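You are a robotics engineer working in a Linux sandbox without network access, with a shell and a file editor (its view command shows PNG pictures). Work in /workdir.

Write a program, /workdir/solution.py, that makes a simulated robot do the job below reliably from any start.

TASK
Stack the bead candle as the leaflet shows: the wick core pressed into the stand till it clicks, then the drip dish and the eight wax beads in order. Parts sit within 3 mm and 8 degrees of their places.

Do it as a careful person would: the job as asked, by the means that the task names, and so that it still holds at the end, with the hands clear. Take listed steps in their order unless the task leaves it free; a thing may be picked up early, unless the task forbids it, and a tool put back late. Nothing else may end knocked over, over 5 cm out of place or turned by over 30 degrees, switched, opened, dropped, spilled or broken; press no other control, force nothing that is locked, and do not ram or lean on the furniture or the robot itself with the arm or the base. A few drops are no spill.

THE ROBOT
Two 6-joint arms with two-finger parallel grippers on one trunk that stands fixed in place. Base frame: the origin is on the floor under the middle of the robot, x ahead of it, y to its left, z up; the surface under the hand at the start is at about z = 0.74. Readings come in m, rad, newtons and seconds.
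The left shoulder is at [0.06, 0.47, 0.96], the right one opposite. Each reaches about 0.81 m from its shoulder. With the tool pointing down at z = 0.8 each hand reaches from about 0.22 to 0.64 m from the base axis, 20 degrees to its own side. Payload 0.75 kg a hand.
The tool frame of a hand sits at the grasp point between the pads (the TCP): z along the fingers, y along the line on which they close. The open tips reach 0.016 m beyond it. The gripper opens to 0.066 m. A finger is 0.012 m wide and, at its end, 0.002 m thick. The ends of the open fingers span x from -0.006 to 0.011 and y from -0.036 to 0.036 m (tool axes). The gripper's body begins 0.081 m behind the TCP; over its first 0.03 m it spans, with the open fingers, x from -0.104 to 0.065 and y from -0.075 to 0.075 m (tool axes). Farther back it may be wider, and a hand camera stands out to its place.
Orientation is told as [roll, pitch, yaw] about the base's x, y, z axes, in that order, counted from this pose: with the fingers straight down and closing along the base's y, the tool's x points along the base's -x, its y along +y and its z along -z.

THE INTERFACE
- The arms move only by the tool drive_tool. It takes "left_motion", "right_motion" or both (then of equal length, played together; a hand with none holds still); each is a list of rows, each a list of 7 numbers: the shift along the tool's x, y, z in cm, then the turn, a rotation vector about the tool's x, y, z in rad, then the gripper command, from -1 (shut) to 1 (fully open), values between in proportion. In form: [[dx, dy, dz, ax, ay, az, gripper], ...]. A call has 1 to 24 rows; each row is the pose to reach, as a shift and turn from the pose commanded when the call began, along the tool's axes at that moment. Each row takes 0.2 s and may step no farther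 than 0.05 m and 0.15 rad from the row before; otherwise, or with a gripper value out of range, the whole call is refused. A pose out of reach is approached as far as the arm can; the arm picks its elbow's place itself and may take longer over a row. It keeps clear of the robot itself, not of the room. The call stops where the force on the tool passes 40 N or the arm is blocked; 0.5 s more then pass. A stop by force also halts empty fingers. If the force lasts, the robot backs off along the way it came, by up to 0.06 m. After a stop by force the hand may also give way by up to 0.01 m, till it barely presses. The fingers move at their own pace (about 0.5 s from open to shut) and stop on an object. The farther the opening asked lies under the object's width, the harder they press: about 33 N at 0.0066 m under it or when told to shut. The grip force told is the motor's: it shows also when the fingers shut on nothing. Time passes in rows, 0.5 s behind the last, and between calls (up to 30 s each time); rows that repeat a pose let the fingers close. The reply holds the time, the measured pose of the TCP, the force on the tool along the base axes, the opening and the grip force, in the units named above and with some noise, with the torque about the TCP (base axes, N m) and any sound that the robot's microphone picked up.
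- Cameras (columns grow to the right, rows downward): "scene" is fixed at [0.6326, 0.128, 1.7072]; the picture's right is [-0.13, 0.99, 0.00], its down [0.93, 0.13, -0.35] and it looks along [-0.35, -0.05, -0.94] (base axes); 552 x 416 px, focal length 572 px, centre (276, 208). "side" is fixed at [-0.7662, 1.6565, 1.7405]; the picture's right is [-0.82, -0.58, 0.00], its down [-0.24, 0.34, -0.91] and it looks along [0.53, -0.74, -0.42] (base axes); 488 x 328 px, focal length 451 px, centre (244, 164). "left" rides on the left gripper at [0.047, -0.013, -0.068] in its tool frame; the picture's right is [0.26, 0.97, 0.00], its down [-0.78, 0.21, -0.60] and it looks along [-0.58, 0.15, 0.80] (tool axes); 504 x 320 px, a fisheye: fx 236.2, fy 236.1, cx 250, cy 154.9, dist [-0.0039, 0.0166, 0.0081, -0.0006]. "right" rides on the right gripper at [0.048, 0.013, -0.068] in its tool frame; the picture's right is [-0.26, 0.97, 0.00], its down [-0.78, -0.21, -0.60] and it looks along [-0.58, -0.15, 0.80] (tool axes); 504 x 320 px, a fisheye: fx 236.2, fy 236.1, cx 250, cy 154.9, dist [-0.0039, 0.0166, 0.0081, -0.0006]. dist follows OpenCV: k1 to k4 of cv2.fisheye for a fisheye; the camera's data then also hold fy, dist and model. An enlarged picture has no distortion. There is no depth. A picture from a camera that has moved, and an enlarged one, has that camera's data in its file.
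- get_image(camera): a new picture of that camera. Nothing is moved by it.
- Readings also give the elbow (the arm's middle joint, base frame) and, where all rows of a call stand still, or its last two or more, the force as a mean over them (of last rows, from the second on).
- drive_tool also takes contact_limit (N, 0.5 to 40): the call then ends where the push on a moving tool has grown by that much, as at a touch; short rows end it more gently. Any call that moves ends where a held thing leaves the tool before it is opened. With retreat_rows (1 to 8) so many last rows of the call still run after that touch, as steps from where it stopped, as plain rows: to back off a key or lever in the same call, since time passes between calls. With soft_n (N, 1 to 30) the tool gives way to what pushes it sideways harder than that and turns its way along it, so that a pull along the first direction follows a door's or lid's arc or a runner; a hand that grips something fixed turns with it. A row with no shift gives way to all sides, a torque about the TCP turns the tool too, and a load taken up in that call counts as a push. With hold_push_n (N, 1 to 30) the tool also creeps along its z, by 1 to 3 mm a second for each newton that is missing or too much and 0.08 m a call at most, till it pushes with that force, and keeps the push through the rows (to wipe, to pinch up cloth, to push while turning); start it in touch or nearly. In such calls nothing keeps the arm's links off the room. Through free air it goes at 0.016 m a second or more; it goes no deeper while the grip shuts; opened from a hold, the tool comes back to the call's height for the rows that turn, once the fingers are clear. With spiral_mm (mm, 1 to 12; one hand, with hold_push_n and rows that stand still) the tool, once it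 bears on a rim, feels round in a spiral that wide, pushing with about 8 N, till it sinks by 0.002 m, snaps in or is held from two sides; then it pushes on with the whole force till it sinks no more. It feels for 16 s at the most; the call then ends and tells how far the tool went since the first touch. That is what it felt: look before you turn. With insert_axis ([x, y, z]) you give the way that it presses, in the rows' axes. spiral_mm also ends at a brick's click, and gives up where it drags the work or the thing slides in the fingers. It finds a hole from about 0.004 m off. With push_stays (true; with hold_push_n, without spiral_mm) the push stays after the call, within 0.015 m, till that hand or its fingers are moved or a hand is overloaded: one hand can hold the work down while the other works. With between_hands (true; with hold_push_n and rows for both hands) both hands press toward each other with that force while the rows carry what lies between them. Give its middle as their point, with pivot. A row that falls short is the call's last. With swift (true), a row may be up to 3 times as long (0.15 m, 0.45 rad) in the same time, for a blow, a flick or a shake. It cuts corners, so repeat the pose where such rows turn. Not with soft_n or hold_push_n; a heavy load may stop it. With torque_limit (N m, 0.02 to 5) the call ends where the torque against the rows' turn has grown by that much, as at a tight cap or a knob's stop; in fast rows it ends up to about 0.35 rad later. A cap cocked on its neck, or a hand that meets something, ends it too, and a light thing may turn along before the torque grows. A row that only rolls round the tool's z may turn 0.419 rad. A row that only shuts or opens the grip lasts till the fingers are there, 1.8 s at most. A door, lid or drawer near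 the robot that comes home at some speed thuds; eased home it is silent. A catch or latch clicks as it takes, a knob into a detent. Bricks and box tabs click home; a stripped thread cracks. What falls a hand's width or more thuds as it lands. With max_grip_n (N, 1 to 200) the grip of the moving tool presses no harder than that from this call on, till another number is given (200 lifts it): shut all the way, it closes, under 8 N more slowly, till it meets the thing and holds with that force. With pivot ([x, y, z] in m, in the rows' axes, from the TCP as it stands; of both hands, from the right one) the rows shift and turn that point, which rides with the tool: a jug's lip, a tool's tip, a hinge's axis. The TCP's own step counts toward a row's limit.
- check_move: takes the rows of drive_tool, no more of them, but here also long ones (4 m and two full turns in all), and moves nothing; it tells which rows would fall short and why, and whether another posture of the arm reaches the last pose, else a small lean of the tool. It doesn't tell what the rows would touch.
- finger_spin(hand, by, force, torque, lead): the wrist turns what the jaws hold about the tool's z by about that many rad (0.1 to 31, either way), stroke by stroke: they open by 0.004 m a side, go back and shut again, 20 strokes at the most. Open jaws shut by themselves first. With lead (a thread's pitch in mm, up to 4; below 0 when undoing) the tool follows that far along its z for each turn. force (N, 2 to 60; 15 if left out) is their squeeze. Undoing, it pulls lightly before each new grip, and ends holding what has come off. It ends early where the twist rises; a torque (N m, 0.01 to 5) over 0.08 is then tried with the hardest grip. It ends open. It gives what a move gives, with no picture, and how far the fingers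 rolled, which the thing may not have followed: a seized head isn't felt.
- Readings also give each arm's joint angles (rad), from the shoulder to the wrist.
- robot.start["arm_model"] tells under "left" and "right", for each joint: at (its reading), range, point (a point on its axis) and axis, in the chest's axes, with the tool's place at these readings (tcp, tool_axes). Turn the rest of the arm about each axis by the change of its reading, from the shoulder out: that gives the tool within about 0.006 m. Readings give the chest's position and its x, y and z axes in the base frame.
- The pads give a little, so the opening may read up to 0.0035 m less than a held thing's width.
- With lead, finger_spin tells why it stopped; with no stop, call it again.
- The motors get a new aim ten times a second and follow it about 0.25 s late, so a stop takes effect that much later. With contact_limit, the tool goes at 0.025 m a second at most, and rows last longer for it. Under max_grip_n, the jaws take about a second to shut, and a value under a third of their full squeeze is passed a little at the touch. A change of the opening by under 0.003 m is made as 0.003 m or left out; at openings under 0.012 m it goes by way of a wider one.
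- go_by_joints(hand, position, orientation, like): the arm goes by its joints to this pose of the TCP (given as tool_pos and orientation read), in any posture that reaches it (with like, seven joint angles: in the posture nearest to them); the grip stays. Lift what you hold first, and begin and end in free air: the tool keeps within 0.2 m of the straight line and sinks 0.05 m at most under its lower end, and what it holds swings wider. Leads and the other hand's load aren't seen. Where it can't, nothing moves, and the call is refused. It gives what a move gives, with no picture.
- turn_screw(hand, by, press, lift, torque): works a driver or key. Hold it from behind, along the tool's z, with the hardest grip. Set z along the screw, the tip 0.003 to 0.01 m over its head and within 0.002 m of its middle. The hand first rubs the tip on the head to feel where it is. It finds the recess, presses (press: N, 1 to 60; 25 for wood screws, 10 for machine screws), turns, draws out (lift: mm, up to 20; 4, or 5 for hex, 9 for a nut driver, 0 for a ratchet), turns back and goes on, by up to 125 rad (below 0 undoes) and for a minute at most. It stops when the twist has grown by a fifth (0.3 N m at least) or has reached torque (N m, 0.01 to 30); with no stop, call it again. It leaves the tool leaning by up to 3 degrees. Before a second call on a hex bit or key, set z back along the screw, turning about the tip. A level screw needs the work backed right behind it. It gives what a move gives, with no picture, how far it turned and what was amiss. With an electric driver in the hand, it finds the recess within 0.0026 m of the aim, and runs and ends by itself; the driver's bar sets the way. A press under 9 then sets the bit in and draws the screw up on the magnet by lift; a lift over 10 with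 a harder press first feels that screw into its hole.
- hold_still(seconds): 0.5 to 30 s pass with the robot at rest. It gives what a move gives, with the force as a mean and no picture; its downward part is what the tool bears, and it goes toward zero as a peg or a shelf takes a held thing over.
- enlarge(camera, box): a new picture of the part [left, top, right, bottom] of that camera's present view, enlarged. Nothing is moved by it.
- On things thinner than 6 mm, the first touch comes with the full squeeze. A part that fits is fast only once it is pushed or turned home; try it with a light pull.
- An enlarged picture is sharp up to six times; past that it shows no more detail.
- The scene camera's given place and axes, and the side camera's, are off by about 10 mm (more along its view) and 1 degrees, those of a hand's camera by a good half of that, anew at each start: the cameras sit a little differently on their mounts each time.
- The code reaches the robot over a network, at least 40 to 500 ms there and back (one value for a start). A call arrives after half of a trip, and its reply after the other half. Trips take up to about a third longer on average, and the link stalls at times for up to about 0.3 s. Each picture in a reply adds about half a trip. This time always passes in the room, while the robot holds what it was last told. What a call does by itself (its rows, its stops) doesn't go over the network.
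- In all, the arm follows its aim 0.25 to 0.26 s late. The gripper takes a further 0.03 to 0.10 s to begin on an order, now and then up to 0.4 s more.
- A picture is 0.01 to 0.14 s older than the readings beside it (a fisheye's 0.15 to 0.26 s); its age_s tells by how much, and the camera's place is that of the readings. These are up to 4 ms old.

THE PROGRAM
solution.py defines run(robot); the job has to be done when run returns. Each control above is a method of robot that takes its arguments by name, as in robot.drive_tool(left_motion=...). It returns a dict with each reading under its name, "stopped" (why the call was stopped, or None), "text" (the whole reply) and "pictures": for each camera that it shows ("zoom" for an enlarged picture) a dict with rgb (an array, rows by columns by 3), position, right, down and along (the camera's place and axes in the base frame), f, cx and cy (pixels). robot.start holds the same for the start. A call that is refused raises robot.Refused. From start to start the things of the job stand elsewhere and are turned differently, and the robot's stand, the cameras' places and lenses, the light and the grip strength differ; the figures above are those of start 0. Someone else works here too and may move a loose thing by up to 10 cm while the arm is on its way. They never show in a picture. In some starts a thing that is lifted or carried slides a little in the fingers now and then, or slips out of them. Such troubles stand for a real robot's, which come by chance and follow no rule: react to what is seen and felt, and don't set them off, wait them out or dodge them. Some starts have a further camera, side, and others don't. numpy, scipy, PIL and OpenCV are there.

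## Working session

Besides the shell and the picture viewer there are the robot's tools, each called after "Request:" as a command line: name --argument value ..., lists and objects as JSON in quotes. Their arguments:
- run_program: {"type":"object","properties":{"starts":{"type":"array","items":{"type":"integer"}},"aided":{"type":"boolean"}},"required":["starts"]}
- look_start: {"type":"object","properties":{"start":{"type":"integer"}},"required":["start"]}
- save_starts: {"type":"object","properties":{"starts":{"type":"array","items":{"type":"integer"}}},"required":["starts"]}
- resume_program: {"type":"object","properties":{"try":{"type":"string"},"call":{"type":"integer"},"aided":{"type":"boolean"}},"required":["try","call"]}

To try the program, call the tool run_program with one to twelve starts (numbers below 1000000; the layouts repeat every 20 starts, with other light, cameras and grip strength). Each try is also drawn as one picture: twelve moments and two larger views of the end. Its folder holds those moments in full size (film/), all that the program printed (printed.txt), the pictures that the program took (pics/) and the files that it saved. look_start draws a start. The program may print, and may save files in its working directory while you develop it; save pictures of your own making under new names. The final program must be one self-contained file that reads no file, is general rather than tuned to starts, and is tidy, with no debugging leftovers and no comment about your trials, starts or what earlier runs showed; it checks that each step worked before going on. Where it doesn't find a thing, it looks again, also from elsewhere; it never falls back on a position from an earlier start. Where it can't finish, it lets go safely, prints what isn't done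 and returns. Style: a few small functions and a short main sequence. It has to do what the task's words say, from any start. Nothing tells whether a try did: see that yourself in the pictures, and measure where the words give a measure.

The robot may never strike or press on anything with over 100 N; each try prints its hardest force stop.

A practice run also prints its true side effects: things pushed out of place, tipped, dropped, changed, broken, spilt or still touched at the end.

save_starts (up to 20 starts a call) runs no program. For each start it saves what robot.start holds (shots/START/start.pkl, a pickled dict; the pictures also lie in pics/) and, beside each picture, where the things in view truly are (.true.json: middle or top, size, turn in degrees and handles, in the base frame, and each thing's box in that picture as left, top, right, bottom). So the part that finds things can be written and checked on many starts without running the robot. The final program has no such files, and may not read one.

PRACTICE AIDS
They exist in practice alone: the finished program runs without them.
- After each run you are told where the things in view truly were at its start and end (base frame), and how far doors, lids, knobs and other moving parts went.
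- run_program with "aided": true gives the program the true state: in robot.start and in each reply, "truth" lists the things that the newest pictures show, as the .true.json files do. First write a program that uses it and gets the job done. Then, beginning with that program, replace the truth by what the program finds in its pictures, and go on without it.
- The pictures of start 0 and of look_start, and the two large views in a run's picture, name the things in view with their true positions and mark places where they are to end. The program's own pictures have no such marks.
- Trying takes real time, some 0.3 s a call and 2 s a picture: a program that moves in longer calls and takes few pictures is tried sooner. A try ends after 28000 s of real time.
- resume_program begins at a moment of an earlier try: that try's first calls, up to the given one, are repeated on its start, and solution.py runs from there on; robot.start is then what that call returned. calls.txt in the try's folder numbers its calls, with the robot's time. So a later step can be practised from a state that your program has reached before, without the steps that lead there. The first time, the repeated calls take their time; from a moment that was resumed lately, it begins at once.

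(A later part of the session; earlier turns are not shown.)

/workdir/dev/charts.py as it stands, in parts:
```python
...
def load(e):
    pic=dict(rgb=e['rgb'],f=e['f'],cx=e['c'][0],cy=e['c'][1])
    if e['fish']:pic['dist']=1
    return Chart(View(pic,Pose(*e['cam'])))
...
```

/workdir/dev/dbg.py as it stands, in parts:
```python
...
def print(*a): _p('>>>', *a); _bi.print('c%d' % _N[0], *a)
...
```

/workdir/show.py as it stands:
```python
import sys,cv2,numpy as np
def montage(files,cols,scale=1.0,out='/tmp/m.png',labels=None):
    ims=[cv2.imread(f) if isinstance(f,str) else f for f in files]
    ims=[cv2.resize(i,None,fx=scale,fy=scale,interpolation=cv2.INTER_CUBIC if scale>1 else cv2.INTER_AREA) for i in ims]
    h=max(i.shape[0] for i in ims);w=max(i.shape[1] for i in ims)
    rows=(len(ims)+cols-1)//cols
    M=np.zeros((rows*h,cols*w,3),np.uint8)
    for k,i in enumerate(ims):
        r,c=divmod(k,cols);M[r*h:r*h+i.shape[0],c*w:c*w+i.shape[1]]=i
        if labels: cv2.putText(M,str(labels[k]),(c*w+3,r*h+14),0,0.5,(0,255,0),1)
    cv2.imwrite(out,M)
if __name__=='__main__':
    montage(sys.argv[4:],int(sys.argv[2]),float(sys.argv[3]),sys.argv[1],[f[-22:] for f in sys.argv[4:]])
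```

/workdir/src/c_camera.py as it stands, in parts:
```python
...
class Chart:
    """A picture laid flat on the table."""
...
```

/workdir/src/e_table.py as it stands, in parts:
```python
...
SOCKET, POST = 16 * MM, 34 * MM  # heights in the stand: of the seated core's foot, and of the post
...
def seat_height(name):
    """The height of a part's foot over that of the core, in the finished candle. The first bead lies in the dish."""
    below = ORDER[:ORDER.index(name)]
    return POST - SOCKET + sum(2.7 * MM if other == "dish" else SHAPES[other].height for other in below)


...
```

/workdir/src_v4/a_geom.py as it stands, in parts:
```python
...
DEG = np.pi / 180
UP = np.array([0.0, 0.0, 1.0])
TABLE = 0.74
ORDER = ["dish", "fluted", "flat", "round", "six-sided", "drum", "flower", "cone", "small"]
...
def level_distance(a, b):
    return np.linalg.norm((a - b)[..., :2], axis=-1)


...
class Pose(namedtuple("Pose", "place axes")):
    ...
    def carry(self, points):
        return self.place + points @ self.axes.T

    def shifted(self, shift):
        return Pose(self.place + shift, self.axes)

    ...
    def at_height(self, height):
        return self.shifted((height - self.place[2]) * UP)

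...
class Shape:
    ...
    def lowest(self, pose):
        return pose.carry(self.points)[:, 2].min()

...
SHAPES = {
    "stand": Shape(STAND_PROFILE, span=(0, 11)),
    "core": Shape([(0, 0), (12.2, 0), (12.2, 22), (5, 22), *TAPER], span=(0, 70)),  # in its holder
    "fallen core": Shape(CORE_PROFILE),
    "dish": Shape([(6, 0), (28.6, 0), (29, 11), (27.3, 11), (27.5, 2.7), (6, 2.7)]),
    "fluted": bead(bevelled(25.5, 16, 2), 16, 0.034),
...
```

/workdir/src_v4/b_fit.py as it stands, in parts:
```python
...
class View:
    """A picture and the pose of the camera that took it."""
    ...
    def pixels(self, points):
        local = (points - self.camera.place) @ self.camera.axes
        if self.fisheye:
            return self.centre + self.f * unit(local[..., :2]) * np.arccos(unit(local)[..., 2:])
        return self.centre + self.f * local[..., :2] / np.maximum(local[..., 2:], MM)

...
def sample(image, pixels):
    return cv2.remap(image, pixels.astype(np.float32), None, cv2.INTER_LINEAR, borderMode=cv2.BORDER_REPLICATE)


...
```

Request:
run_program --starts '[72,76,63,64,67,68,69,70]' --aided true

```text
start 72: the program ran to its end; ended at 1732 s after 1449 calls; force stops 0; side effects: none; picture: runs/018_start72/film.png
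truly, at the start (base frame, m): iron candle stand middle [0.339, 0.006, 0.757], turned -16.0 degrees; drip dish middle [0.313, -0.166, 0.754], turned 107.0 degrees; fluted wax bead middle [0.405, 0.135, 0.757], turned 10.0 degrees; flat wax bead middle [0.426, 0.284, 0.754], turned 91.0 degrees; round wax bead middle [0.375, -0.294, 0.76], turned 114.0 degrees; six-sided wax bead middle [0.335, 0.275, 0.756], turned 68.0 degrees; drum wax bead middle [0.435, -0.245, 0.756], turned 90.0 degrees; flower wax bead middle [0.307, 0.155, 0.754], turned -130.0 degrees; cone wax bead middle [0.407, -0.108, 0.754], turned -120.0 degrees; small wax bead middle [0.43, 0.21, 0.755], turned 91.0 degrees; wick core middle [0.431, -0.315, 0.825], turned 90.0 degrees; core board middle [0.387, -0.239, 0.755], turned -90.0 degrees; bead board middle [0.382, 0.207, 0.744], turned -89.0 degrees; folded teal t-shirt middle [0.629, -0.579, 0.769], turned -89.0 degrees; folded teal t-shirt middle [0.646, -0.574, 0.749], turned -91.0 degrees; bead candle leaflet middle [0.635, 0.053, 0.873], turned -85.0 degrees
truly, at the end (base frame, m): iron candle stand middle [0.338, 0.005, 0.757], turned -16.0 degrees; drip dish middle [0.338, 0.005, 0.779], turned 116.0 degrees; fluted wax bead middle [0.338, 0.005, 0.785], turned -4.0 degrees; flat wax bead middle [0.338, 0.004, 0.798], turned 81.0 degrees; round wax bead middle [0.338, 0.005, 0.814], turned -127.0 degrees; six-sided wax bead middle [0.338, 0.005, 0.832], turned 89.0 degrees; drum wax bead middle [0.339, 0.005, 0.846], turned 117.0 degrees; flower wax bead middle [0.339, 0.005, 0.858], turned -136.0 degrees; cone wax bead middle [0.338, 0.005, 0.872], turned -140.0 degrees; small wax bead middle [0.338, 0.005, 0.887], turned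 66.0 degrees; wick core middle [0.338, 0.005, 0.832], turned -45.0 degrees; core board middle [0.385, -0.241, 0.755], turned -90.0 degrees; teal t-shirt middle [0.573, 0.534, 0.79], its own corners (two of the hem, then the upper outer ends) [[0.673, 0.491, 0.746], [0.64, 0.509, 0.745], [0.67, 0.574, 0.775], [0.67, 0.559, 0.748]], the middle of its top edge [0.515, 0.556, 0.822], 12% lying open; bead board middle [0.382, 0.21, 0.744], turned -89.0 degrees; washing basket middle [0.57, 0.54, 0.782], turned -90.0 degrees
c66 Trouble: test drop
c113 Trouble: the core is not where it was
c303 Trouble: the right hand lost sight of the core
c430 Trouble: test drop
c533 Trouble: test drop
c641 Trouble: test drop
c745 Trouble: test drop
c778 Trouble: the round is not where it was
c989 Trouble: test drop
c1091 Trouble: test drop
c1186 Trouble: test drop
c1288 Trouble: test drop
c1386 Trouble: test drop
c1449 end, 1802 s

start 76: the program ran to its end; ended at 1326 s after 1166 calls; force stops 0; side effects: none; picture: runs/018_start76/film.png
truly, at the start (base frame, m): iron candle stand middle [0.433, 0.089, 0.757], turned -88.0 degrees; drip dish middle [0.416, -0.027, 0.754], turned 27.0 degrees; fluted wax bead middle [0.515, 0.195, 0.757], turned 26.0 degrees; flat wax bead middle [0.5, 0.426, 0.752], turned 128.0 degrees; round wax bead middle [0.416, -0.287, 0.751], turned 22.0 degrees; six-sided wax bead middle [0.417, 0.389, 0.756], turned 88.0 degrees; drum wax bead middle [0.35, -0.12, 0.754], turned 100.0 degrees; flower wax bead middle [0.405, 0.196, 0.754], turned -66.0 degrees; cone wax bead middle [0.496, -0.028, 0.758], turned -109.0 degrees; small wax bead middle [0.505, 0.305, 0.755], turned 91.0 degrees; wick core middle [0.49, -0.21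, 0.825], turned 90.0 degrees; core board middle [0.445, -0.135, 0.755], turned -90.0 degrees; bead board middle [0.457, 0.302, 0.744], turned -89.0 degrees; bead candle leaflet middle [0.687, 0.147, 0.873], turned -91.0 degrees
truly, at the end (base frame, m): iron candle stand middle [0.433, 0.089, 0.757], turned -88.0 degrees; drip dish middle [0.433, 0.089, 0.779], turned 33.0 degrees; fluted wax bead middle [0.433, 0.089, 0.785], turned 80.0 degrees; flat wax bead middle [0.433, 0.089, 0.798], turned 29.0 degrees; round wax bead middle [0.433, 0.088, 0.814], turned 56.0 degrees; six-sided wax bead middle [0.433, 0.089, 0.832], turned 50.0 degrees; drum wax bead middle [0.433, 0.088, 0.846], turned -29.0 degrees; flower wax bead middle [0.434, 0.089, 0.858], turned -49.0 degrees; cone wax bead middle [0.433, 0.089, 0.872], turned -100.0 degrees; small wax bead middle [0.433, 0.089, 0.887], turned 67.0 degrees; wick core middle [0.433, 0.089, 0.832], turned 131.0 degrees; bead board middle [0.456, 0.302, 0.744], turned -89.0 degrees
c67 Trouble: test drop
c141 Trouble: test: core left in the hole
c279 Trouble: test drop
c392 Trouble: test drop
c494 Trouble: test drop
c596 Trouble: test drop
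c699 Trouble: test drop
c802 Trouble: test drop
c903 Trouble: test drop
c1002 Trouble: test drop
c1104 Trouble: test drop
c1166 end, 1399 s

start 63: the program ran to its end; ended at 1314 s after 1096 calls; force stops 0; side effects: none; picture: runs/018_start63/film.png
truly, at the start (base frame, m): iron candle stand middle [0.488, 0.084, 0.757], turned -165.0 degrees; drip dish middle [0.372, -0.122, 0.754], turned 72.0 degrees; fluted wax bead middle [0.49, 0.229, 0.757], turned 90.0 degrees; flat wax bead middle [0.511, 0.343, 0.754], turned 176.0 degrees; round wax bead middle [0.367, -0.248, 0.755], turned -77.0 degrees; six-sided wax bead middle [0.361, 0.411, 0.756], turned -90.0 degrees; drum wax bead middle [0.349, -0.01, 0.756], turned -9.0 degrees; flower wax bead middle [0.372, 0.275, 0.754], turned 112.0 degrees; cone wax bead middle [0.456, -0.093, 0.758], turned -94.0 degrees; small wax bead middle [0.373, 0.204, 0.755], turned -25.0 degrees; wick core middle [0.466, -0.198, 0.825], turned 88.0 degrees; core board middle [0.423, -0.122, 0.755], turned -92.0 degrees; bead board middle [0.445, 0.305, 0.744], turned -90.0 degrees; bead candle leaflet middle [0.688, 0.084, 0.873], turned -91.0 degrees
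truly, at the end (base frame, m): iron candle stand middle [0.488, 0.084, 0.757], turned -165.0 degrees; drip dish middle [0.488, 0.084, 0.779], turned 77.0 degrees; fluted wax bead middle [0.488, 0.084, 0.785], turned 78.0 degrees; flat wax bead middle [0.488, 0.084, 0.798], turned 151.0 degrees; round wax bead middle [0.488, 0.084, 0.814], turned -177.0 degrees; six-sided wax bead middle [0.488, 0.084, 0.832], turned -15.0 degrees; drum wax bead middle [0.488, 0.084, 0.846], turned 7.0 degrees; flower wax bead middle [0.488, 0.083, 0.858], turned 101.0 degrees; cone wax bead middle [0.488, 0.084, 0.872], turned -82.0 degrees; small wax bead middle [0.488, 0.084, 0.887], turned 162.0 degrees; wick core middle [0.488, 0.084, 0.832], turned 100.0 degrees; bead board middle [0.445, 0.305, 0.744], turned -90.0 degrees
c68 Trouble: test drop
c198 Trouble: test drop
c302 Trouble: test drop
c404 Trouble: test drop
c511 Trouble: test drop
c623 Trouble: test drop
c731 Trouble: test drop
c830 Trouble: test drop
c930 Trouble: test drop
c1031 Trouble: test drop
c1096 end, 1309 s

start 64: the program ran to its end; ended at 1422 s after 1263 calls; force stops 0; side effects: none; picture: runs/018_start64/film.png
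truly, at the start (base frame, m): iron candle stand middle [0.349, 0.123, 0.757], turned -84.0 degrees; drip dish middle [0.326, -0.076, 0.754], turned -31.0 degrees; fluted wax bead middle [0.444, 0.25, 0.757], turned 39.0 degrees; flat wax bead middle [0.332, 0.246, 0.754], turned 178.0 degrees; round wax bead middle [0.297, -0.2, 0.755], turned -123.0 degrees; six-sided wax bead middle [0.36, 0.373, 0.756], turned -99.0 degrees; drum wax bead middle [0.463, -0.007, 0.756], turned 124.0 degrees; flower wax bead middle [0.4, 0.456, 0.754], turned -143.0 degrees; cone wax bead middle [0.309, 0.023, 0.758], turned 162.0 degrees; small wax bead middle [0.37, 0.311, 0.755], turned -64.0 degrees; wick core middle [0.44, -0.16, 0.825], turned 90.0 degrees; core board middle [0.395, -0.085, 0.755], turned -90.0 degrees; bead board middle [0.395, 0.355, 0.744], turned -90.0 degrees; bead candle leaflet middle [0.637, 0.163, 0.873], turned -83.0 degrees
truly, at the end (base frame, m): iron candle stand middle [0.348, 0.123, 0.757], turned -84.0 degrees; drip dish middle [0.348, 0.123, 0.779], turned -7.0 degrees; fluted wax bead middle [0.348, 0.123, 0.785], turned 70.0 degrees; flat wax bead middle [0.348, 0.124, 0.798], turned 169.0 degrees; round wax bead middle [0.297, -0.201, 0.755], turned -119.0 degrees; six-sided wax bead middle [0.348, 0.123, 0.81], turned -131.0 degrees; drum wax bead middle [0.348, 0.124, 0.824], turned 124.0 degrees; flower wax bead middle [0.348, 0.123, 0.836], turned 174.0 degrees; cone wax bead middle [0.348, 0.124, 0.85], turned 170.0 degrees; small wax bead middle [0.348, 0.123, 0.865], turned 173.0 degrees; wick core middle [0.348, 0.123, 0.832], turned 125.0 degrees; bead board middle [0.395, 0.355, 0.744], turned -90.0 degrees; teal t-shirt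 middle [0.573, 0.684, 0.79], its own corners (two of the hem, then the upper outer ends) [[0.673, 0.641, 0.746], [0.64, 0.659, 0.745], [0.67, 0.724, 0.775], [0.67, 0.709, 0.748]], the middle of its top edge [0.515, 0.706, 0.822], 12% lying open
c64 Trouble: test drop
c194 Trouble: test: core left in the hole
c324 Trouble: test drop
c437 Trouble: test drop
c582 Trouble: test drop
c731 Trouble: test drop
c835 Trouble: test drop
c938 Trouble: test drop
c1038 Trouble: test drop
c1141 Trouble: test drop
c1153 Trouble: the left hand cannot get at the small
c1263 end, 1521 s

start 67: the program ran to its end; ended at 1392 s after 1175 calls; force stops 0; side effects: none; picture: runs/018_start67/film.png
truly, at the start (base frame, m): iron candle stand middle [0.482, 0.094, 0.757], turned -16.0 degrees; drip dish middle [0.376, -0.032, 0.754], turned 26.0 degrees; fluted wax bead middle [0.469, 0.227, 0.757], turned 88.0 degrees; flat wax bead middle [0.432, 0.422, 0.753], turned 25.0 degrees; round wax bead middle [0.367, -0.164, 0.76], turned 43.0 degrees; six-sided wax bead middle [0.386, 0.351, 0.756], turned 88.0 degrees; drum wax bead middle [0.44, -0.109, 0.756], turned -168.0 degrees; flower wax bead middle [0.351, 0.264, 0.754], turned -33.0 degrees; cone wax bead middle [0.449, -0.046, 0.758], turned 100.0 degrees; small wax bead middle [0.443, 0.288, 0.755], turned -141.0 degrees; wick core middle [0.471, -0.191, 0.825], turned 100.0 degrees; bead board middle [0.427, 0.305, 0.744], turned -92.0 degrees; core board middle [0.414, -0.125, 0.755], turned -80.0 degrees; bead candle leaflet middle [0.69, 0.1, 0.873], turned -98.0 degrees
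truly, at the end (base frame, m): iron candle stand middle [0.481, 0.091, 0.757], turned -17.0 degrees; drip dish middle [0.481, 0.091, 0.779], turned 48.0 degrees; fluted wax bead middle [0.481, 0.091, 0.785], turned 75.0 degrees; flat wax bead middle [0.481, 0.091, 0.798], turned -107.0 degrees; round wax bead middle [0.481, 0.092, 0.814], turned 52.0 degrees; six-sided wax bead middle [0.48, 0.091, 0.832], turned -74.0 degrees; drum wax bead middle [0.48, 0.091, 0.846], turned -162.0 degrees; flower wax bead middle [0.481, 0.091, 0.858], turned -43.0 degrees; cone wax bead middle [0.481, 0.091, 0.872], turned 117.0 degrees; small wax bead middle [0.481, 0.091, 0.887], turned -157.0 degrees; wick core middle [0.481, 0.091, 0.832], turned 132.0 degrees; bead board middle [0.427, 0.305, 0.744], turned -92.0 degrees
c65 Trouble: test drop
c162 Trouble: test: core left in the hole
c285 Trouble: test drop
c336 Trouble: stopped in row 2 (left hand): the held thing left the tool; the commanded pose is now the measured one
c376 Trouble: test drop
c481 Trouble: test drop
c585 Trouble: test drop
c692 Trouble: test drop
c800 Trouble: test drop
c901 Trouble: test drop
c979 Trouble: the left hand lost sight of the cone
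c1013 Trouble: test drop
c1112 Trouble: test drop
c1175 end, 1471 s

start 68: the program ran to its end; ended at 1868 s after 1152 calls; force stops 0; side effects: none; picture: runs/018_start68/film.png
truly, at the start (base frame, m): iron candle stand middle [0.373, 0.016, 0.757], turned -84.0 degrees; drip dish middle [0.345, -0.101, 0.754], turned 98.0 degrees; fluted wax bead middle [0.444, 0.14, 0.757], turned -121.0 degrees; flat wax bead middle [0.415, 0.286, 0.754], turned -161.0 degrees; round wax bead middle [0.303, -0.248, 0.756], turned 104.0 degrees; six-sided wax bead middle [0.298, 0.329, 0.756], turned -129.0 degrees; drum wax bead middle [0.421, -0.124, 0.756], turned 149.0 degrees; flower wax bead middle [0.337, 0.261, 0.754], turned -87.0 degrees; cone wax bead middle [0.481, -0.062, 0.756], turned 95.0 degrees; small wax bead middle [0.367, 0.137, 0.755], turned 11.0 degrees; wick core middle [0.448, -0.258, 0.825], turned 92.0 degrees; core board middle [0.4, -0.185, 0.755], turned -88.0 degrees; bead board middle [0.367, 0.245, 0.744], turned -82.0 degrees; folded teal t-shirt middle [0.629, -0.529, 0.769], turned -89.0 degrees; bead candle leaflet middle [0.639, 0.034, 0.873], turned -83.0 degrees; folded teal t-shirt middle [0.646, -0.524, 0.749], turned -91.0 degrees
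truly, at the end (base frame, m): iron candle stand middle [0.373, 0.016, 0.757], turned -84.0 degrees; drip dish middle [0.373, 0.016, 0.779], turned 103.0 degrees; fluted wax bead middle [0.373, 0.016, 0.785], turned -98.0 degrees; flat wax bead middle [0.373, 0.016, 0.798], turned -159.0 degrees; round wax bead middle [0.373, 0.016, 0.814], turned 57.0 degrees; six-sided wax bead middle [0.373, 0.017, 0.832], turned -144.0 degrees; drum wax bead middle [0.373, 0.016, 0.846], turned 163.0 degrees; flower wax bead middle [0.373, 0.016, 0.858], turned -62.0 degrees; cone wax bead middle [0.373, 0.016, 0.872], turned 82.0 degrees; small wax bead middle [0.373, 0.016, 0.887], turned 4.0 degrees; wick core middle [0.373, 0.016, 0.832], turned -170.0 degrees; bead board middle [0.367, 0.245, 0.744], turned -82.0 degrees; teal t-shirt middle [0.573, 0.584, 0.79], its own corners (two of the hem, then the upper outer ends) [[0.673, 0.541, 0.746], [0.64, 0.559, 0.745], [0.67, 0.624, 0.775], [0.67, 0.609, 0.748]], the middle of its top edge [0.515, 0.606, 0.822], 12% lying open; core board middle [0.399, -0.186, 0.755], turned -87.0 degrees; washing basket middle [0.57, 0.59, 0.782], turned -90.0 degrees
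c65 Trouble: test drop
c130 Trouble: the left hand lost sight of the fallen core
c242 Trouble: test drop
c348 Trouble: test drop
c450 Trouble: test drop
c556 Trouble: test drop
c664 Trouble: test drop
c769 Trouble: test drop
c865 Trouble: test drop
c964 Trouble: test drop
c982 Trouble: the right hand lost sight of the cone
c1088 Trouble: test drop
c1152 end, 1662 s

start 69: the program ran to its end; ended at 403 s after 322 calls; force stops 0; side effects: none; picture: runs/018_start69/film.png
truly, at the start (base frame, m): iron candle stand middle [0.484, 0.078, 0.757], turned 105.0 degrees; drip dish middle [0.356, -0.132, 0.754], turned -144.0 degrees; fluted wax bead middle [0.465, 0.194, 0.757], turned 176.0 degrees; flat wax bead middle [0.543, 0.192, 0.752], turned 1.0 degrees; round wax bead middle [0.42, -0.286, 0.751], turned -41.0 degrees; six-sided wax bead middle [0.372, 0.356, 0.756], turned -152.0 degrees; drum wax bead middle [0.539, -0.255, 0.747], turned 23.0 degrees; flower wax bead middle [0.4, 0.257, 0.754], turned 90.0 degrees; cone wax bead middle [0.483, -0.062, 0.758], turned -139.0 degrees; small wax bead middle [0.45, 0.285, 0.755], turned -97.0 degrees; wick core middle [0.464, -0.207, 0.825], turned 87.0 degrees; core board middle [0.422, -0.13, 0.755], turned -93.0 degrees; bead board middle [0.445, 0.305, 0.744], turned -90.0 degrees; folded teal t-shirt middle [0.679, -0.479, 0.769], turned -89.0 degrees; folded teal t-shirt middle [0.696, -0.474, 0.749], turned -91.0 degrees
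truly, at the end (base frame, m): iron candle stand middle [0.483, 0.08, 0.757], turned 103.0 degrees; drip dish middle [0.356, -0.132, 0.754], turned -144.0 degrees; fluted wax bead middle [0.465, 0.194, 0.757], turned 176.0 degrees; flat wax bead middle [0.543, 0.192, 0.752], turned 1.0 degrees; round wax bead middle [0.42, -0.286, 0.751], turned -41.0 degrees; six-sided wax bead middle [0.372, 0.356, 0.756], turned -152.0 degrees; drum wax bead middle [0.539, -0.255, 0.747], turned 23.0 degrees; flower wax bead middle [0.4, 0.257, 0.754], turned 90.0 degrees; cone wax bead middle [0.482, -0.062, 0.758], turned -139.0 degrees; small wax bead middle [0.45, 0.285, 0.755], turned -97.0 degrees; wick core middle [0.433, -0.112, 0.754], turned 173.0 degrees; bead board middle [0.445, 0.305, 0.744], turned -90.0 degrees
c67 Trouble: test drop
c107 Trouble: the fingers did not get round the fallen core
c146 Trouble: the fingers did not get round the fallen core
c193 Trouble: the fingers did not get round the fallen core
c294 Trouble: the fingers did not get round the fallen core
c307 Trouble: the right arm fell short
c320 Trouble: the right arm fell short
c320 Not done: core, dish, fluted, flat, round, six-sided, drum, flower, cone, small
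c322 end, 390 s

start 70: the program ran to its end; ended at 1578 s after 1484 calls; force stops 0; side effects: none; picture: runs/018_start70/film.png
truly, at the start (base frame, m): iron candle stand middle [0.346, 0.033, 0.757], turned -87.0 degrees; drip dish middle [0.355, -0.14, 0.754], turned 90.0 degrees; fluted wax bead middle [0.43, 0.208, 0.757], turned 13.0 degrees; flat wax bead middle [0.378, 0.372, 0.754], turned 26.0 degrees; round wax bead middle [0.347, -0.274, 0.76], turned 69.0 degrees; six-sided wax bead middle [0.299, 0.335, 0.756], turned 81.0 degrees; drum wax bead middle [0.456, -0.151, 0.756], turned 63.0 degrees; flower wax bead middle [0.33, 0.141, 0.754], turned -6.0 degrees; cone wax bead middle [0.332, -0.06, 0.755], turned -3.0 degrees; small wax bead middle [0.494, 0.135, 0.746], turned 5.0 degrees; wick core middle [0.44, -0.26, 0.825], turned 90.0 degrees; bead board middle [0.359, 0.256, 0.744], turned -78.0 degrees; core board middle [0.395, -0.185, 0.755], turned -90.0 degrees; bead candle leaflet middle [0.639, 0.051, 0.873], turned -87.0 degrees
truly, at the end (base frame, m): iron candle stand middle [0.346, 0.033, 0.757], turned -87.0 degrees; drip dish middle [0.355, -0.139, 0.754], turned 90.0 degrees; fluted wax bead middle [0.43, 0.208, 0.757], turned 13.0 degrees; flat wax bead middle [0.378, 0.372, 0.754], turned 26.0 degrees; round wax bead middle [0.348, -0.273, 0.76], turned 69.0 degrees; six-sided wax bead middle [0.299, 0.335, 0.756], turned 81.0 degrees; drum wax bead middle [0.456, -0.15, 0.756], turned 63.0 degrees; flower wax bead middle [0.33, 0.141, 0.754], turned -6.0 degrees; cone wax bead middle [0.332, -0.059, 0.755], turned -2.0 degrees; small wax bead middle [0.494, 0.135, 0.746], turned 5.0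 degrees; wick core middle [0.183, -0.082, 0.745], turned 149.0 degrees; bead board middle [0.359, 0.256, 0.744], turned -78.0 degrees; teal t-shirt middle [0.573, 0.584, 0.79], its own corners (two of the hem, then the upper outer ends) [[0.672, 0.541, 0.746], [0.64, 0.56, 0.745], [0.67, 0.624, 0.775], [0.67, 0.609, 0.748]], the middle of its top edge [0.514, 0.606, 0.822], 12% lying open; core board middle [0.396, -0.184, 0.755], turned -90.0 degrees; washing basket middle [0.57, 0.59, 0.782], turned -90.0 degrees
c64 Trouble: test drop
c272 Trouble: the core is nowhere to be seen
c474 Trouble: the core is nowhere to be seen
c676 Trouble: the core is nowhere to be seen
c878 Trouble: the core is nowhere to be seen
c1080 Trouble: the core is nowhere to be seen
c1282 Trouble: the core is nowhere to be seen
c1484 Trouble: the core is nowhere to be seen
c1484 Not done: core, dish, fluted, flat, round, six-sided, drum, flower, cone, small
c1484 end, 1604 s
```

```bash
cd /workdir && grep -n "== stack round" -B6 -A14 runs/018_start64/trace.txt | cut -c1-200 | head -70; grep -h -A1 "== shows_on_core" runs/01[4-8]*/trace.txt | grep -B1 "True"; cat tr.sh; cat dev/see.py dev/lib.py | head -60
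```

```text
811-     c693 l [338.7 157.5 834.6] lag [ 0.5  1.4 -8.4 -3.6] att [37.2  0.  -4.3] q [-3.5  2.   7.8] F [ 1.7 -2.6 -1.7] w 65.4 
812-  #214 c695 fit flat 0.53 at [356.8 134.5 792.5] d [-0.1 -0.5  0.9] ax [-0.5 -0.2] | err [ 8.7 10.5 -0.5] tilt 0
813-== survey c695 t821
814-     c696 l [342.2 163.  981.6] lag [ -0.1   2.  -12.4  -6.7] att [37.2  0.  -4.3] q [-0.4 33.8  4.8] F [ 0.4 -0.6 -1.8] w 65.4 
815-     c697 l [ 262.1  481.2 1021.4] lag [-2.1  3.2 -1.5 -1.7] att [11.5  0.   0. ] q [-0.1 79.   0.5] F [ 1.5 -0.7  1.1] w 65.4 
816-  #215 c700 fit stand 0.87 at [340.  128.7 728.7] d [ -2.    0.7 -11.3] ax [2.  0.4] | err [ -7.4   5.8 -11.3] tilt 0
817:== stack round c700 t825
818-== shows_on_core round c700 t825
819-   -> True
820-== survey c700 t825
821-  #216 c702 fit stand 0.86 at [340.  128.7 728.7] d [ -2.    0.7 -11.3] ax [2.  0.4] | err [ -7.4   5.8 -11.3] tilt 0
822-== stack six-sided c702 t827
823-== shows_on_core six-sided c702 t827
824-   -> False
825-== pick six-sided c702 t827
826-  #217 c703 fit six-sided 0.72 at [348.7 377.1 742.5] d [-1.2  1.1 -4.5] ax [ 0.8 -0.2] | err [-11.2   4.1  -6.5] tilt 0
827-  #218 c703 fit six-sided 0.72 at [348.7 377.  742.7] d [-1.2  1.  -4.3] ax [ 0.7 -0.2] | err [-11.2   4.   -6.3] tilt 0
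828-== best_grasp six-sided left c703 t829
829-   -> Grasp(cost=np.float64(0.4332873432096733), lean=30, spin=np.float64(0.0))
830-== best_grasp six-sided right c703 t830
831-   -> Grasp(cost=inf, lean=-20, spin=np.float64(-3.07177948351002))
== shows_on_core dish c325 t499
   -> True
--
== shows_on_core flat c525 t498
   -> True
--
== shows_on_core small c1034 t1096
   -> True
--
== shows_on_core fluted c437 t461
   -> True
--
== shows_on_core round c700 t825
   -> True
--
== shows_on_core six-sided c803 t948
   -> True
--
== shows_on_core drum c908 t1087
   -> True
--
== shows_on_core flower c1005 t1211
   -> True
--
== shows_on_core cone c1111 t1340
   -> True
--
== shows_on_core small c1263 t1521
   -> True
--
== shows_on_core dish c343 t483
   -> True
# tr.sh RUN from to : trace between call numbers
awk -v a=$2 -v b=$3 '{ if (match($0,/c[0-9]+/)) c=substr($0,RSTART+1,RLENGTH-1)+0; if (c>=a && c<=b) print }' runs/$1/trace.txt | sed 's/  */ /g; s/\[ /[/g; s/ \]/]/g; s/true stand//; s/np.float64//g; s/ q \[[^]]*\]//; s/ att \[[^]]*\]//' | cut -c1-200
import sys,pickle,cv2,numpy as np;sys.path[:0]=['.']
from show import montage
L=pickle.load(open(sys.argv[1]+'/log.pkl','rb'));ims=[];lab=[]
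sel=sys.argv[3:]
for i,e in enumerate(L):
    if sel and str(i) not in sel and e['name'] not in sel:continue
    im=cv2.imdecode(e['jpg'],1)[:,:,::-1].copy()
    for u in e['px']:
        if np.abs(u).max()<5000: cv2.circle(im,tuple(int(x) for x in np.round(u*8)),9,(0,255,0),-1,cv2.LINE_AA,3)
    ims.append(im);lab.append('%d %s %.2f'%(i,e['name'],e['m']))
sc=float(sys.argv[2]);montage(ims,min(len(ims),int(3.1/sc)),sc,labels=lab)
import glob,pickle,json
exec(''.join(open(f).read() for f in sorted(glob.glob('/workdir/src/*.py'))))
np.set_printoptions(precision=2,suppress=True,linewidth=200)
def truth(s,cam='scene'):
    return {{'iron':'stand','drip':'dish','wick':'core','core':'b'}.get(t['name'].split()[0],t['name'].split()[0]):t for t in json.load(open(f'/workdir/shots/{s}/pics/000_{cam}.true.json'))['things']}
def start(s): return pickle.load(open(f'/workdir/shots/{s}/start.pkl','rb'))
```

```bash
cd /workdir && for f in runs/01[4-8]*/trace.txt; do grep -H -A1 "== shows_on_core" $f | grep -B1 "True" | grep shows; done; cat > dev/t12.py <<'EOF'
import sys;sys.path[:0]=['dev','.']
from lib import *
from show import montage
C=pickle.load(open(sys.argv[1]+'/charts.pkl','rb'));ims=[];lab=[]
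for c in C:
    if str(c['call']) in sys.argv[2:]:
        v=View(dict(rgb=c['rgb'],f=c['f'],cx=c['c'][0],cy=c['c'][1]),Pose(*c['cam']))
        u=v.pixels(np.array(c['truth']['stand']['centre'])).astype(int)
        ims.append(cv2.resize(c['rgb'][u[1]-50:u[1]+50,u[0]-50:u[0]+50],None,fx=5,fy=5,interpolation=cv2.INTER_NEAREST));lab.append(str(c['call']))
montage(ims,len(ims),1,labels=lab)
EOF
python3 dev/t12.py runs/018_start64 699 802 907
```

```text
runs/016_start72/trace.txt:== shows_on_core dish c325 t499
runs/017_start17/trace.txt:== shows_on_core flat c525 t498
runs/017_start73/trace.txt:== shows_on_core small c1034 t1096
runs/017_start78/trace.txt:== shows_on_core fluted c437 t461
runs/018_start64/trace.txt:== shows_on_core round c700 t825
runs/018_start64/trace.txt:== shows_on_core six-sided c803 t948
runs/018_start64/trace.txt:== shows_on_core drum c908 t1087
runs/018_start64/trace.txt:== shows_on_core flower c1005 t1211
runs/018_start64/trace.txt:== shows_on_core cone c1111 t1340
runs/018_start64/trace.txt:== shows_on_core small c1263 t1521
runs/018_start67/trace.txt:== shows_on_core dish c343 t483
```

View /tmp/m.png

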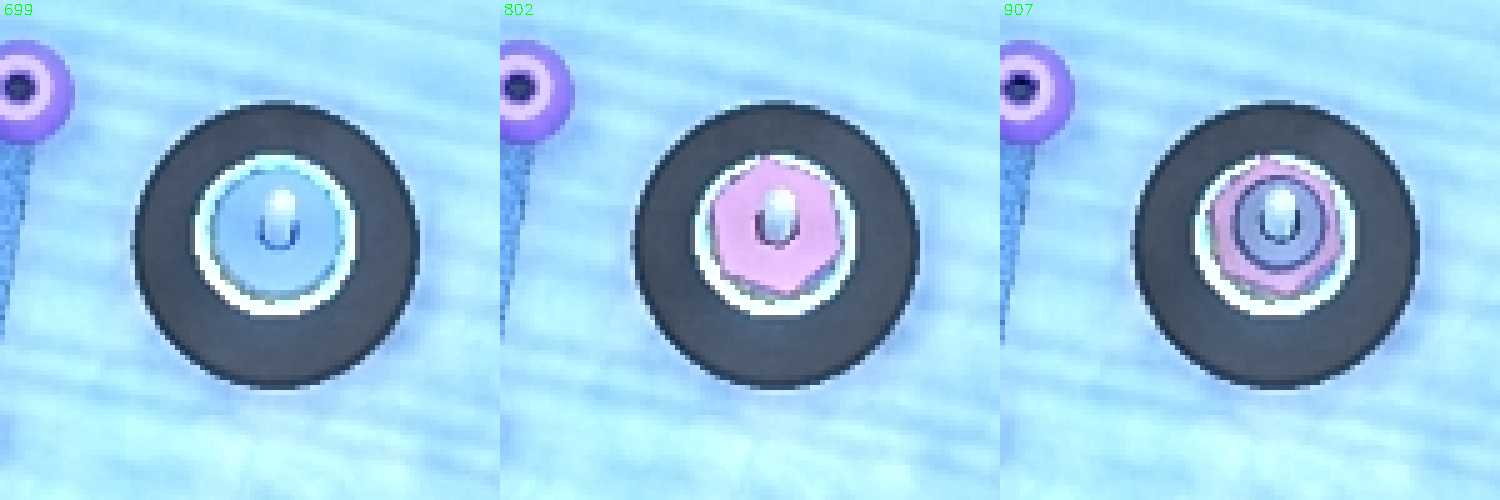

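```bash
cd /workdir && cat > dev/t13.py <<'EOF'
import sys,os;sys.path[:0]=['dev','.']
from lib import *
from collections import defaultdict
res=defaultdict(list)
for r in sorted(glob.glob('runs/01[4-9]*')):
    if not os.path.exists(r+'/charts.pkl'): continue
    C=pickle.load(open(r+'/charts.pkl','rb'));L=pickle.load(open(r+'/log.pkl','rb'));done=set()
    for c in C:
        if c['fish']: continue
        t=c['truth']
        if 'core' not in t or abs(t['core']['centre'][2]-.832)>.002: continue
        on=[n for n in ORDER if n in t and level_distance(np.array(t[n]['centre']),np.array(t['stand']['centre']))<.004]
        if len(on) in done: continue
        done.add(len(on))
        e=[e for e in L if e['name']=='stand' and e['call']==c['call']+1]
        if not e: continue
        v=View(dict(rgb=c['rgb'],f=c['f'],cx=c['c'][0],cy=c['c'][1]),Pose(*c['cam']));p=Pose(*e[0]['pose']);sh=SHAPES['stand']
        ray=p.carry(sh.middle)-v.camera.place;p=p.shifted(ray*(TABLE-sh.lowest(p))/ray[2]);stand=p.at_height(TABLE).place
        ch=Chart(v)
        def score(name):
            shape, angles = SHAPES[name], np.arange(0, 360, 15) * DEG
            top = stand + (SOCKET + seat_height(name) + shape.height) * UP
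            points = top + 0.65 * shape.radius * np.c_[np.cos(angles), np.sin(angles), 0 * angles]
            px=ch.view.pixels(points)[None]
            return round(float(sample(ch.likeness[name], px).mean()),2), r[5:], c['call'], np.median(sample(ch.tints,px)[0],0)
        if on: res[on[-1],1].append(score(on[-1]))
        k=ORDER.index(on[-1])+1 if on else 0
        if k<9: res[ORDER[k],0].append(score(ORDER[k]))
for n in ORDER:
    a=sorted(res[n,0],key=lambda e:-e[0]);b=sorted(res[n,1],key=lambda e:e[0])
    print(n,len(a),'absent',[x[0] for x in a[:6]],a[0][1:],'| present',len(b),[x[0] for x in b[:6]],b[0][1:] if b else '')
EOF
python3 dev/t13.py
```

```text
dish 32 absent [0.08, 0.08, 0.07, 0.07, 0.07, 0.07] ('014_start19', 100, array([-0.11, -0.19, -0.24], dtype=float32)) | present 26 [0.75, 0.81, 0.86, 0.89, 0.89, 0.89] ('018_start64', 400, array([-0.2 , -0.35,  0.09], dtype=float32))
fluted 26 absent [0.01, 0.01, 0.0, 0.0, 0.0, 0.0] ('014_start50', 177, array([-0.21, -0.3 ,  0.16], dtype=float32)) | present 26 [0.86, 0.87, 0.87, 0.87, 0.88, 0.88] ('014_start19', 236, array([-0.48, -0.26,  0.01], dtype=float32))
flat 26 absent [0.0, 0.0, 0.0, 0.0, 0.0, 0.0] ('014_start14', 261, array([-0.59, -0.28, -0.  ], dtype=float32)) | present 25 [0.02, 0.44, 0.69, 0.7, 0.71, 0.71] ('018_start64', 699, array([-0.01, -0.02,  0.01], dtype=float32))
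round 25 absent [0.45, 0.28, 0.13, 0.12, 0.12, 0.12] ('018_start64', 699, array([ 0.  , -0.02,  0.01], dtype=float32)) | present 23 [0.74, 0.84, 0.89, 0.9, 0.94, 0.97] ('017_start75', 613, array([-0.18, -0.19,  0.1 ], dtype=float32))
six-sided 23 absent [0.0, 0.0, 0.0, 0.0, 0.0, 0.0] ('014_start14', 395, array([-0.09, -0.13,  0.09], dtype=float32)) | present 23 [0.87, 0.88, 0.88, 0.88, 0.89, 0.89] ('017_start78', 787, array([ 0.17, -0.82, -0.03], dtype=float32))
drum 23 absent [0.17, 0.08, 0.03, 0.03, 0.02, 0.02] ('017_start78', 787, array([ 0.11, -0.55, -0.05], dtype=float32)) | present 23 [0.73, 0.78, 0.8, 0.82, 0.82, 0.83] ('017_start75', 824, array([ 0.14, -0.12, -0.14], dtype=float32))
flower 23 absent [0.01, 0.01, 0.0, 0.0, 0.0, 0.0] ('014_start41', 631, array([ 0.03, -0.35, -0.05], dtype=float32)) | present 23 [0.84, 0.87, 0.88, 0.89, 0.9, 0.9] ('017_start78', 1034, array([-0.42, -0.77, -0.11], dtype=float32))
cone 23 absent [0.0, 0.0, 0.0, 0.0, 0.0, 0.0] ('014_start14', 618, array([-0.31, -0.6 , -0.04], dtype=float32)) | present 22 [0.7, 0.71, 0.87, 0.88, 0.89, 0.94] ('018_start64', 1110, array([ 0.22, -0.42, -0.02], dtype=float32))
small 22 absent [0.0, 0.0, 0.0, 0.0, 0.0, 0.0] ('014_start14', 683, array([ 0.28, -0.42,  0.01], dtype=float32)) | present 2 [0.32, 0.98] ('018_start64', 1262, array([-0.1 ,  0.09,  0.01], dtype=float32))
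```

```bash
cd /workdir && sh tr.sh 018_start69 68 108 | cut -c1-150; sh tq.sh 018_start69 295 308 | cut -c1-220
```

```text
== let_go right c68 t64
 c69 r [465.3 -58.9 832.5] lag [-0.4 0.2 -0.5 -0.3] F [-1.2 -1.5 0.4] w 66.0 
 c70 r [441.3 -83.5 871.5] lag [-1. 1.7 -7.4 -2.8] F [2.4 1.4 -0.7] w 66.0 
== survey c70 t66
 c71 r [438.6 -86.8 989.1] lag [-1.9 -0.7 -7.9 -5.5] F [0.1 -0.5 -1.8] w 66.0 
 c72 r [252.3 -471.6 1021.1] lag [-4. -0.7 -0.3 1.2] F [1.5 -1.4 1.1] w 66.0 
 #15 c75 fit stand 0.73 at [489.5 82.6 729.6] d [5.5 -1.4 -10.4] ax [-0.3 -0.1] | err [5.4 4.5 -10.4] tilt 0
== seat_core core c75 t71
== pick core fallen core c75 t71
 #16 c76 fit core 0.19 at [249.1 -158.6 754.9] d [9.6 -18.4 7.9] ax [0.9 0.2] | err [-267.7 -174.3 85.9] tilt 90
 #17 c77 fit core 0.26 at [387.6 205.7 740.5] d [-15.2 20.7 -6.5] ax [2.1 -1.8] | err [-127.6 187.4 71.4] tilt 90
 #18 c78 fit core 0.18 at [468.7 149.7 774.2] d [16.6 9.7 27.2] ax [-0.2 -0.1] | err [-49.5 133.6 105.2] tilt 90
 #19 c79 fit core 0.18 at [452.4 25.1 728.2] d [27.4 -19. -18.8] ax [1.7 -0.] | err [-63.3 9. 59.2] tilt 90
 #20 c80 fit fallen core 0.75 at [459.4 14. 683.9] d [12.1 -6.3 -54.4] ax [56.4 1.3] | err [16.1 -0.4 -47.6] tilt 90
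 #21 c80 fit fallen core 0.75 at [459.4 14. 683.9] d [12.1 -6.3 -54.4] ax [56.4 1.3] | err [16.1 -0.4 -47.6] tilt 90
== best_grasp fallen core left c80 t79
 -> Grasp(cost=(7.473139738766603), lean=90, spin=(0.9773843811168246))
== best_grasp fallen core right c80 t79
 -> Grasp(cost=(7.263465687611917), lean=90, spin=(-0.6981317007977318))
== overlook fallen core right c80 t80
 c81 r [349.2 -88.8 953.1] lag [1.4 2.2 -9.6 -3.] F [-3.4 -2.3 -0.8] w 66.0 
 #22 c83 fit fallen core 0.37 at [417.3 11.4 740.2] d [-11.3 -8.2 -8.9] ax [56.6 -2.9] | err [-25.6 -8.4 6.3] tilt 90
 #23 c83 fit fallen core 0.70 at [431.4 17.7 730.5] d [3. -2.5 -21.3] ax [56.8 -3.2] | err [-11.2 -2.6 -6.1] tilt 90
== best_grasp fallen core right c83 t84
 -> Grasp(cost=(19.47846437959648), lean=-90, spin=(2.3736477827122884))
 c84 r [454.7 -3. 964.] lag [0.9 2.3 -10. -4.2] F [-2.3 -4. -0.9] w 32.0 
 c85 r [465. 3.4 808.5] lag [-3. -1.5 -5. -2.8] F [0.2 0.3 1.] w 32.0 
 #24 c87 fit fallen core 0.79 at [440.5 14.5 745.4] d [9.7 0.7 5.] ax [57.3 -0.3] | err [-1.5 -2. -0.9] tilt 90
 c88 r [475.9 15.3 796.7] lag [-0.2 -0.7 -8.2 -5.1] F [-5. -4.8 0.5] w 32.0 
 c89 r [478.5 15.8 788.] lag [0.5 1.7 -8.5 -6.8] F [-3.1 -3.5 1.1] w 32.0 
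 c90 r [479. 16.3 777.6] lag [0.5 2. -11.2 -5.6] F [1.2 1.3 0.7] w 32.0 
 c91 r [477.8 15. 769.] lag [0.7 0.4 -12.1 -4.3] F [1.2 2.1 0.8] w 32.0 
 c92 r [477.9 13.5 764.3] lag [0.8 -0.7 -8.8 -4.6] F [-4.9 -5. 1.4] w 32.0 
 c93 r [477.7 13. 756.6] lag [0.7 -1.9 -8.8 -5.2] F [-2. -2.5 0.8] w 32.0 
 glide True off [-0.7 -1.8 -0.2]
 #25 c95 fit fallen core 0.78 at [441.7 14.3 746.3] d [1.2 0. 0.3] ax [57.3 -0.2] | err [-0.3 -1.9 -0.6] tilt 90
 c96 r [479. 14.4 753.1] lag [1.3 -2.7 -6.6 -4.] F [-4. -5.3 2.3] w 31.9 
 c97 r [481. 18.3 753.] lag [2.2 -1. -1.2 -2.] F [-6. -5.4 6.7] w 31.8 
 c98 r [481.1 18.4 753.] lag [1.6 0.2 -7.1 -2.4] F [1.4 0.5 3.8] w 32.1 
 glide False off [1.5 3.7 11.6]
 #26 c100 fit fallen core 0.77 at [441.3 14.5 746.2] d [-0.4 0.3 -0.2] ax [57.3 -0.2] | err [-0.8 -1.7 -0.9] tilt 90
 c101 r [480.2 19.5 754.1] lag [2.9 0.3 -6. -2.3] F [0.1 0.1 4.] w 18.6 
 c102 r [480. 18.6 754.3] lag [4.2 -0.7 -0.9 2.2] F [0. 0.8 6.7] w 18.8 
 c103 r [479.4 16.6 753.7] lag [4.6 -0.8 4. 3.7] F [-1. -1.1 8.8] w 18.7 
 c104 r [479.3 16.7 753.8] lag [2.2 -1.1 -6. -3.7] F [-4.8 -4.5 4.7] w 18.1 
 glide False off [0.1 1.7 12.6]
 #27 c106 fit fallen core 0.68 at [441.9 14.1 746.8] d [0.6 -0.3 0.2] ax [57.3 -0.] | err [-0.1 -1.9 -0.7] tilt 90
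 c107 r [479.4 17.3 753.9] lag [2.1 -1.2 -6. -3.1] F [-1.5 0.3 7.9] w 17.9 
>>> Trouble: the fingers did not get round the fallen core
== survey c107 t107
 c108 r [456.5 -15.5 995.8] lag [-1.5 3.2 -9.5 -4.3] F [-2.6 -4.1 -2.2] w 18.1 
 !c295 drive_tool ['right hand out of reach, approached as far as the arm can: row 7 (row 7: joint 5 at its end (1 is at the shoulder); short by 0.01 m and 0.0 rad)']
 #82 c298 fit stand 0.74 at [488.4 83.9 729.6] d [6.4 -0.1 -10.4] ax [-0.4 -0.1] | err [5.3 3.8 -10.4] tilt 0
== seat_core core c298 t358
== pick core fallen core c298 t358
 #83 c299 fit core 0.25 at [388.2 205.8 738.3] d [-14.7 20.9 -8.7] ax [1.8 -1.7] | err [-42.4 315.6 60.3] tilt 90
 #84 c300 fit core 0.19 at [249.3 -153.6 778.2] d [8.3 -13. 31.1] ax [-1.9 1.] | err [-186.2 -40.3 100.1] tilt 90
 #85 c301 fit core 0.19 at [469.2 41.8 728.2] d [29.4 1.2 -18.8] ax [0.4 -1.1] | err [36.7 152.3 50.2] tilt 90
 #86 c302 fit core 0.17 at [247.6 -129.9 780.] d [8. -23.7 32.9] ax [0.6 0.3] | err [-184.5 -17.4 101.9] tilt 90
 #87 c303 fit fallen core 0.80 at [430.7 -185.3 740.4] d [3.2 -1.8 -10.7] ax [6.4 56.9] | err [6.2 2.2 -12.7] tilt 90
 #88 c303 fit fallen core 0.80 at [430.8 -185.3 740.2] d [3.3 -1.8 -10.9] ax [6.4 56.9] | err [6.3 2.2 -12.9] tilt 90
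== best_grasp fallen core left c303 t364
 -> Grasp(cost=(5.455393189252311), lean=58, spin=(2.234021442552742))
== best_grasp fallen core right c303 t364
 -> Grasp(cost=(1.7533236877090916), lean=58, spin=(0.8377580409572782))
== overlook fallen core right c303 t364
 c304 r [317.2 -269.1 954.] lag [0.6 2.4 -6.5 -3.] att [0. 0. 0.] q [0.1 73. 0.4] F [-1.2 -1.2 -1.3] w 65.5 
 #89 c306 fit fallen core 0.71 at [411.8 -196.5 761.5] d [-3.5 -7.7 2.4] ax [10.4 55.7] | err [-7.4 -10.6 -3.5] tilt 90
 #90 c306 fit fallen core 0.71 at [411.8 -196.5 761.5] d [-3.5 -7.7 2.4] ax [10.4 55.7] | err [-7.4 -10.6 -3.5] tilt 90
== best_grasp fallen core right c306 t369
 -> Grasp(cost=(2.433957454082058), lean=58, spin=(0.6981317007977318))
 !c307 drive_tool ['right hand out of reach, approached as far as the arm can: row 14 (row 14: joint 5 at its end (1 is at the shoulder); short by 0.008 m and 0.035 rad)']
>>> Trouble: the right arm fell short
== survey c307 t371
 !c308 drive_tool ['right hand out of reach, approached as far as the arm can: row 1 (row 1: joint 5 at its end (1 is at the shoulder); short by 0.019 m and 0.0 rad)']
```

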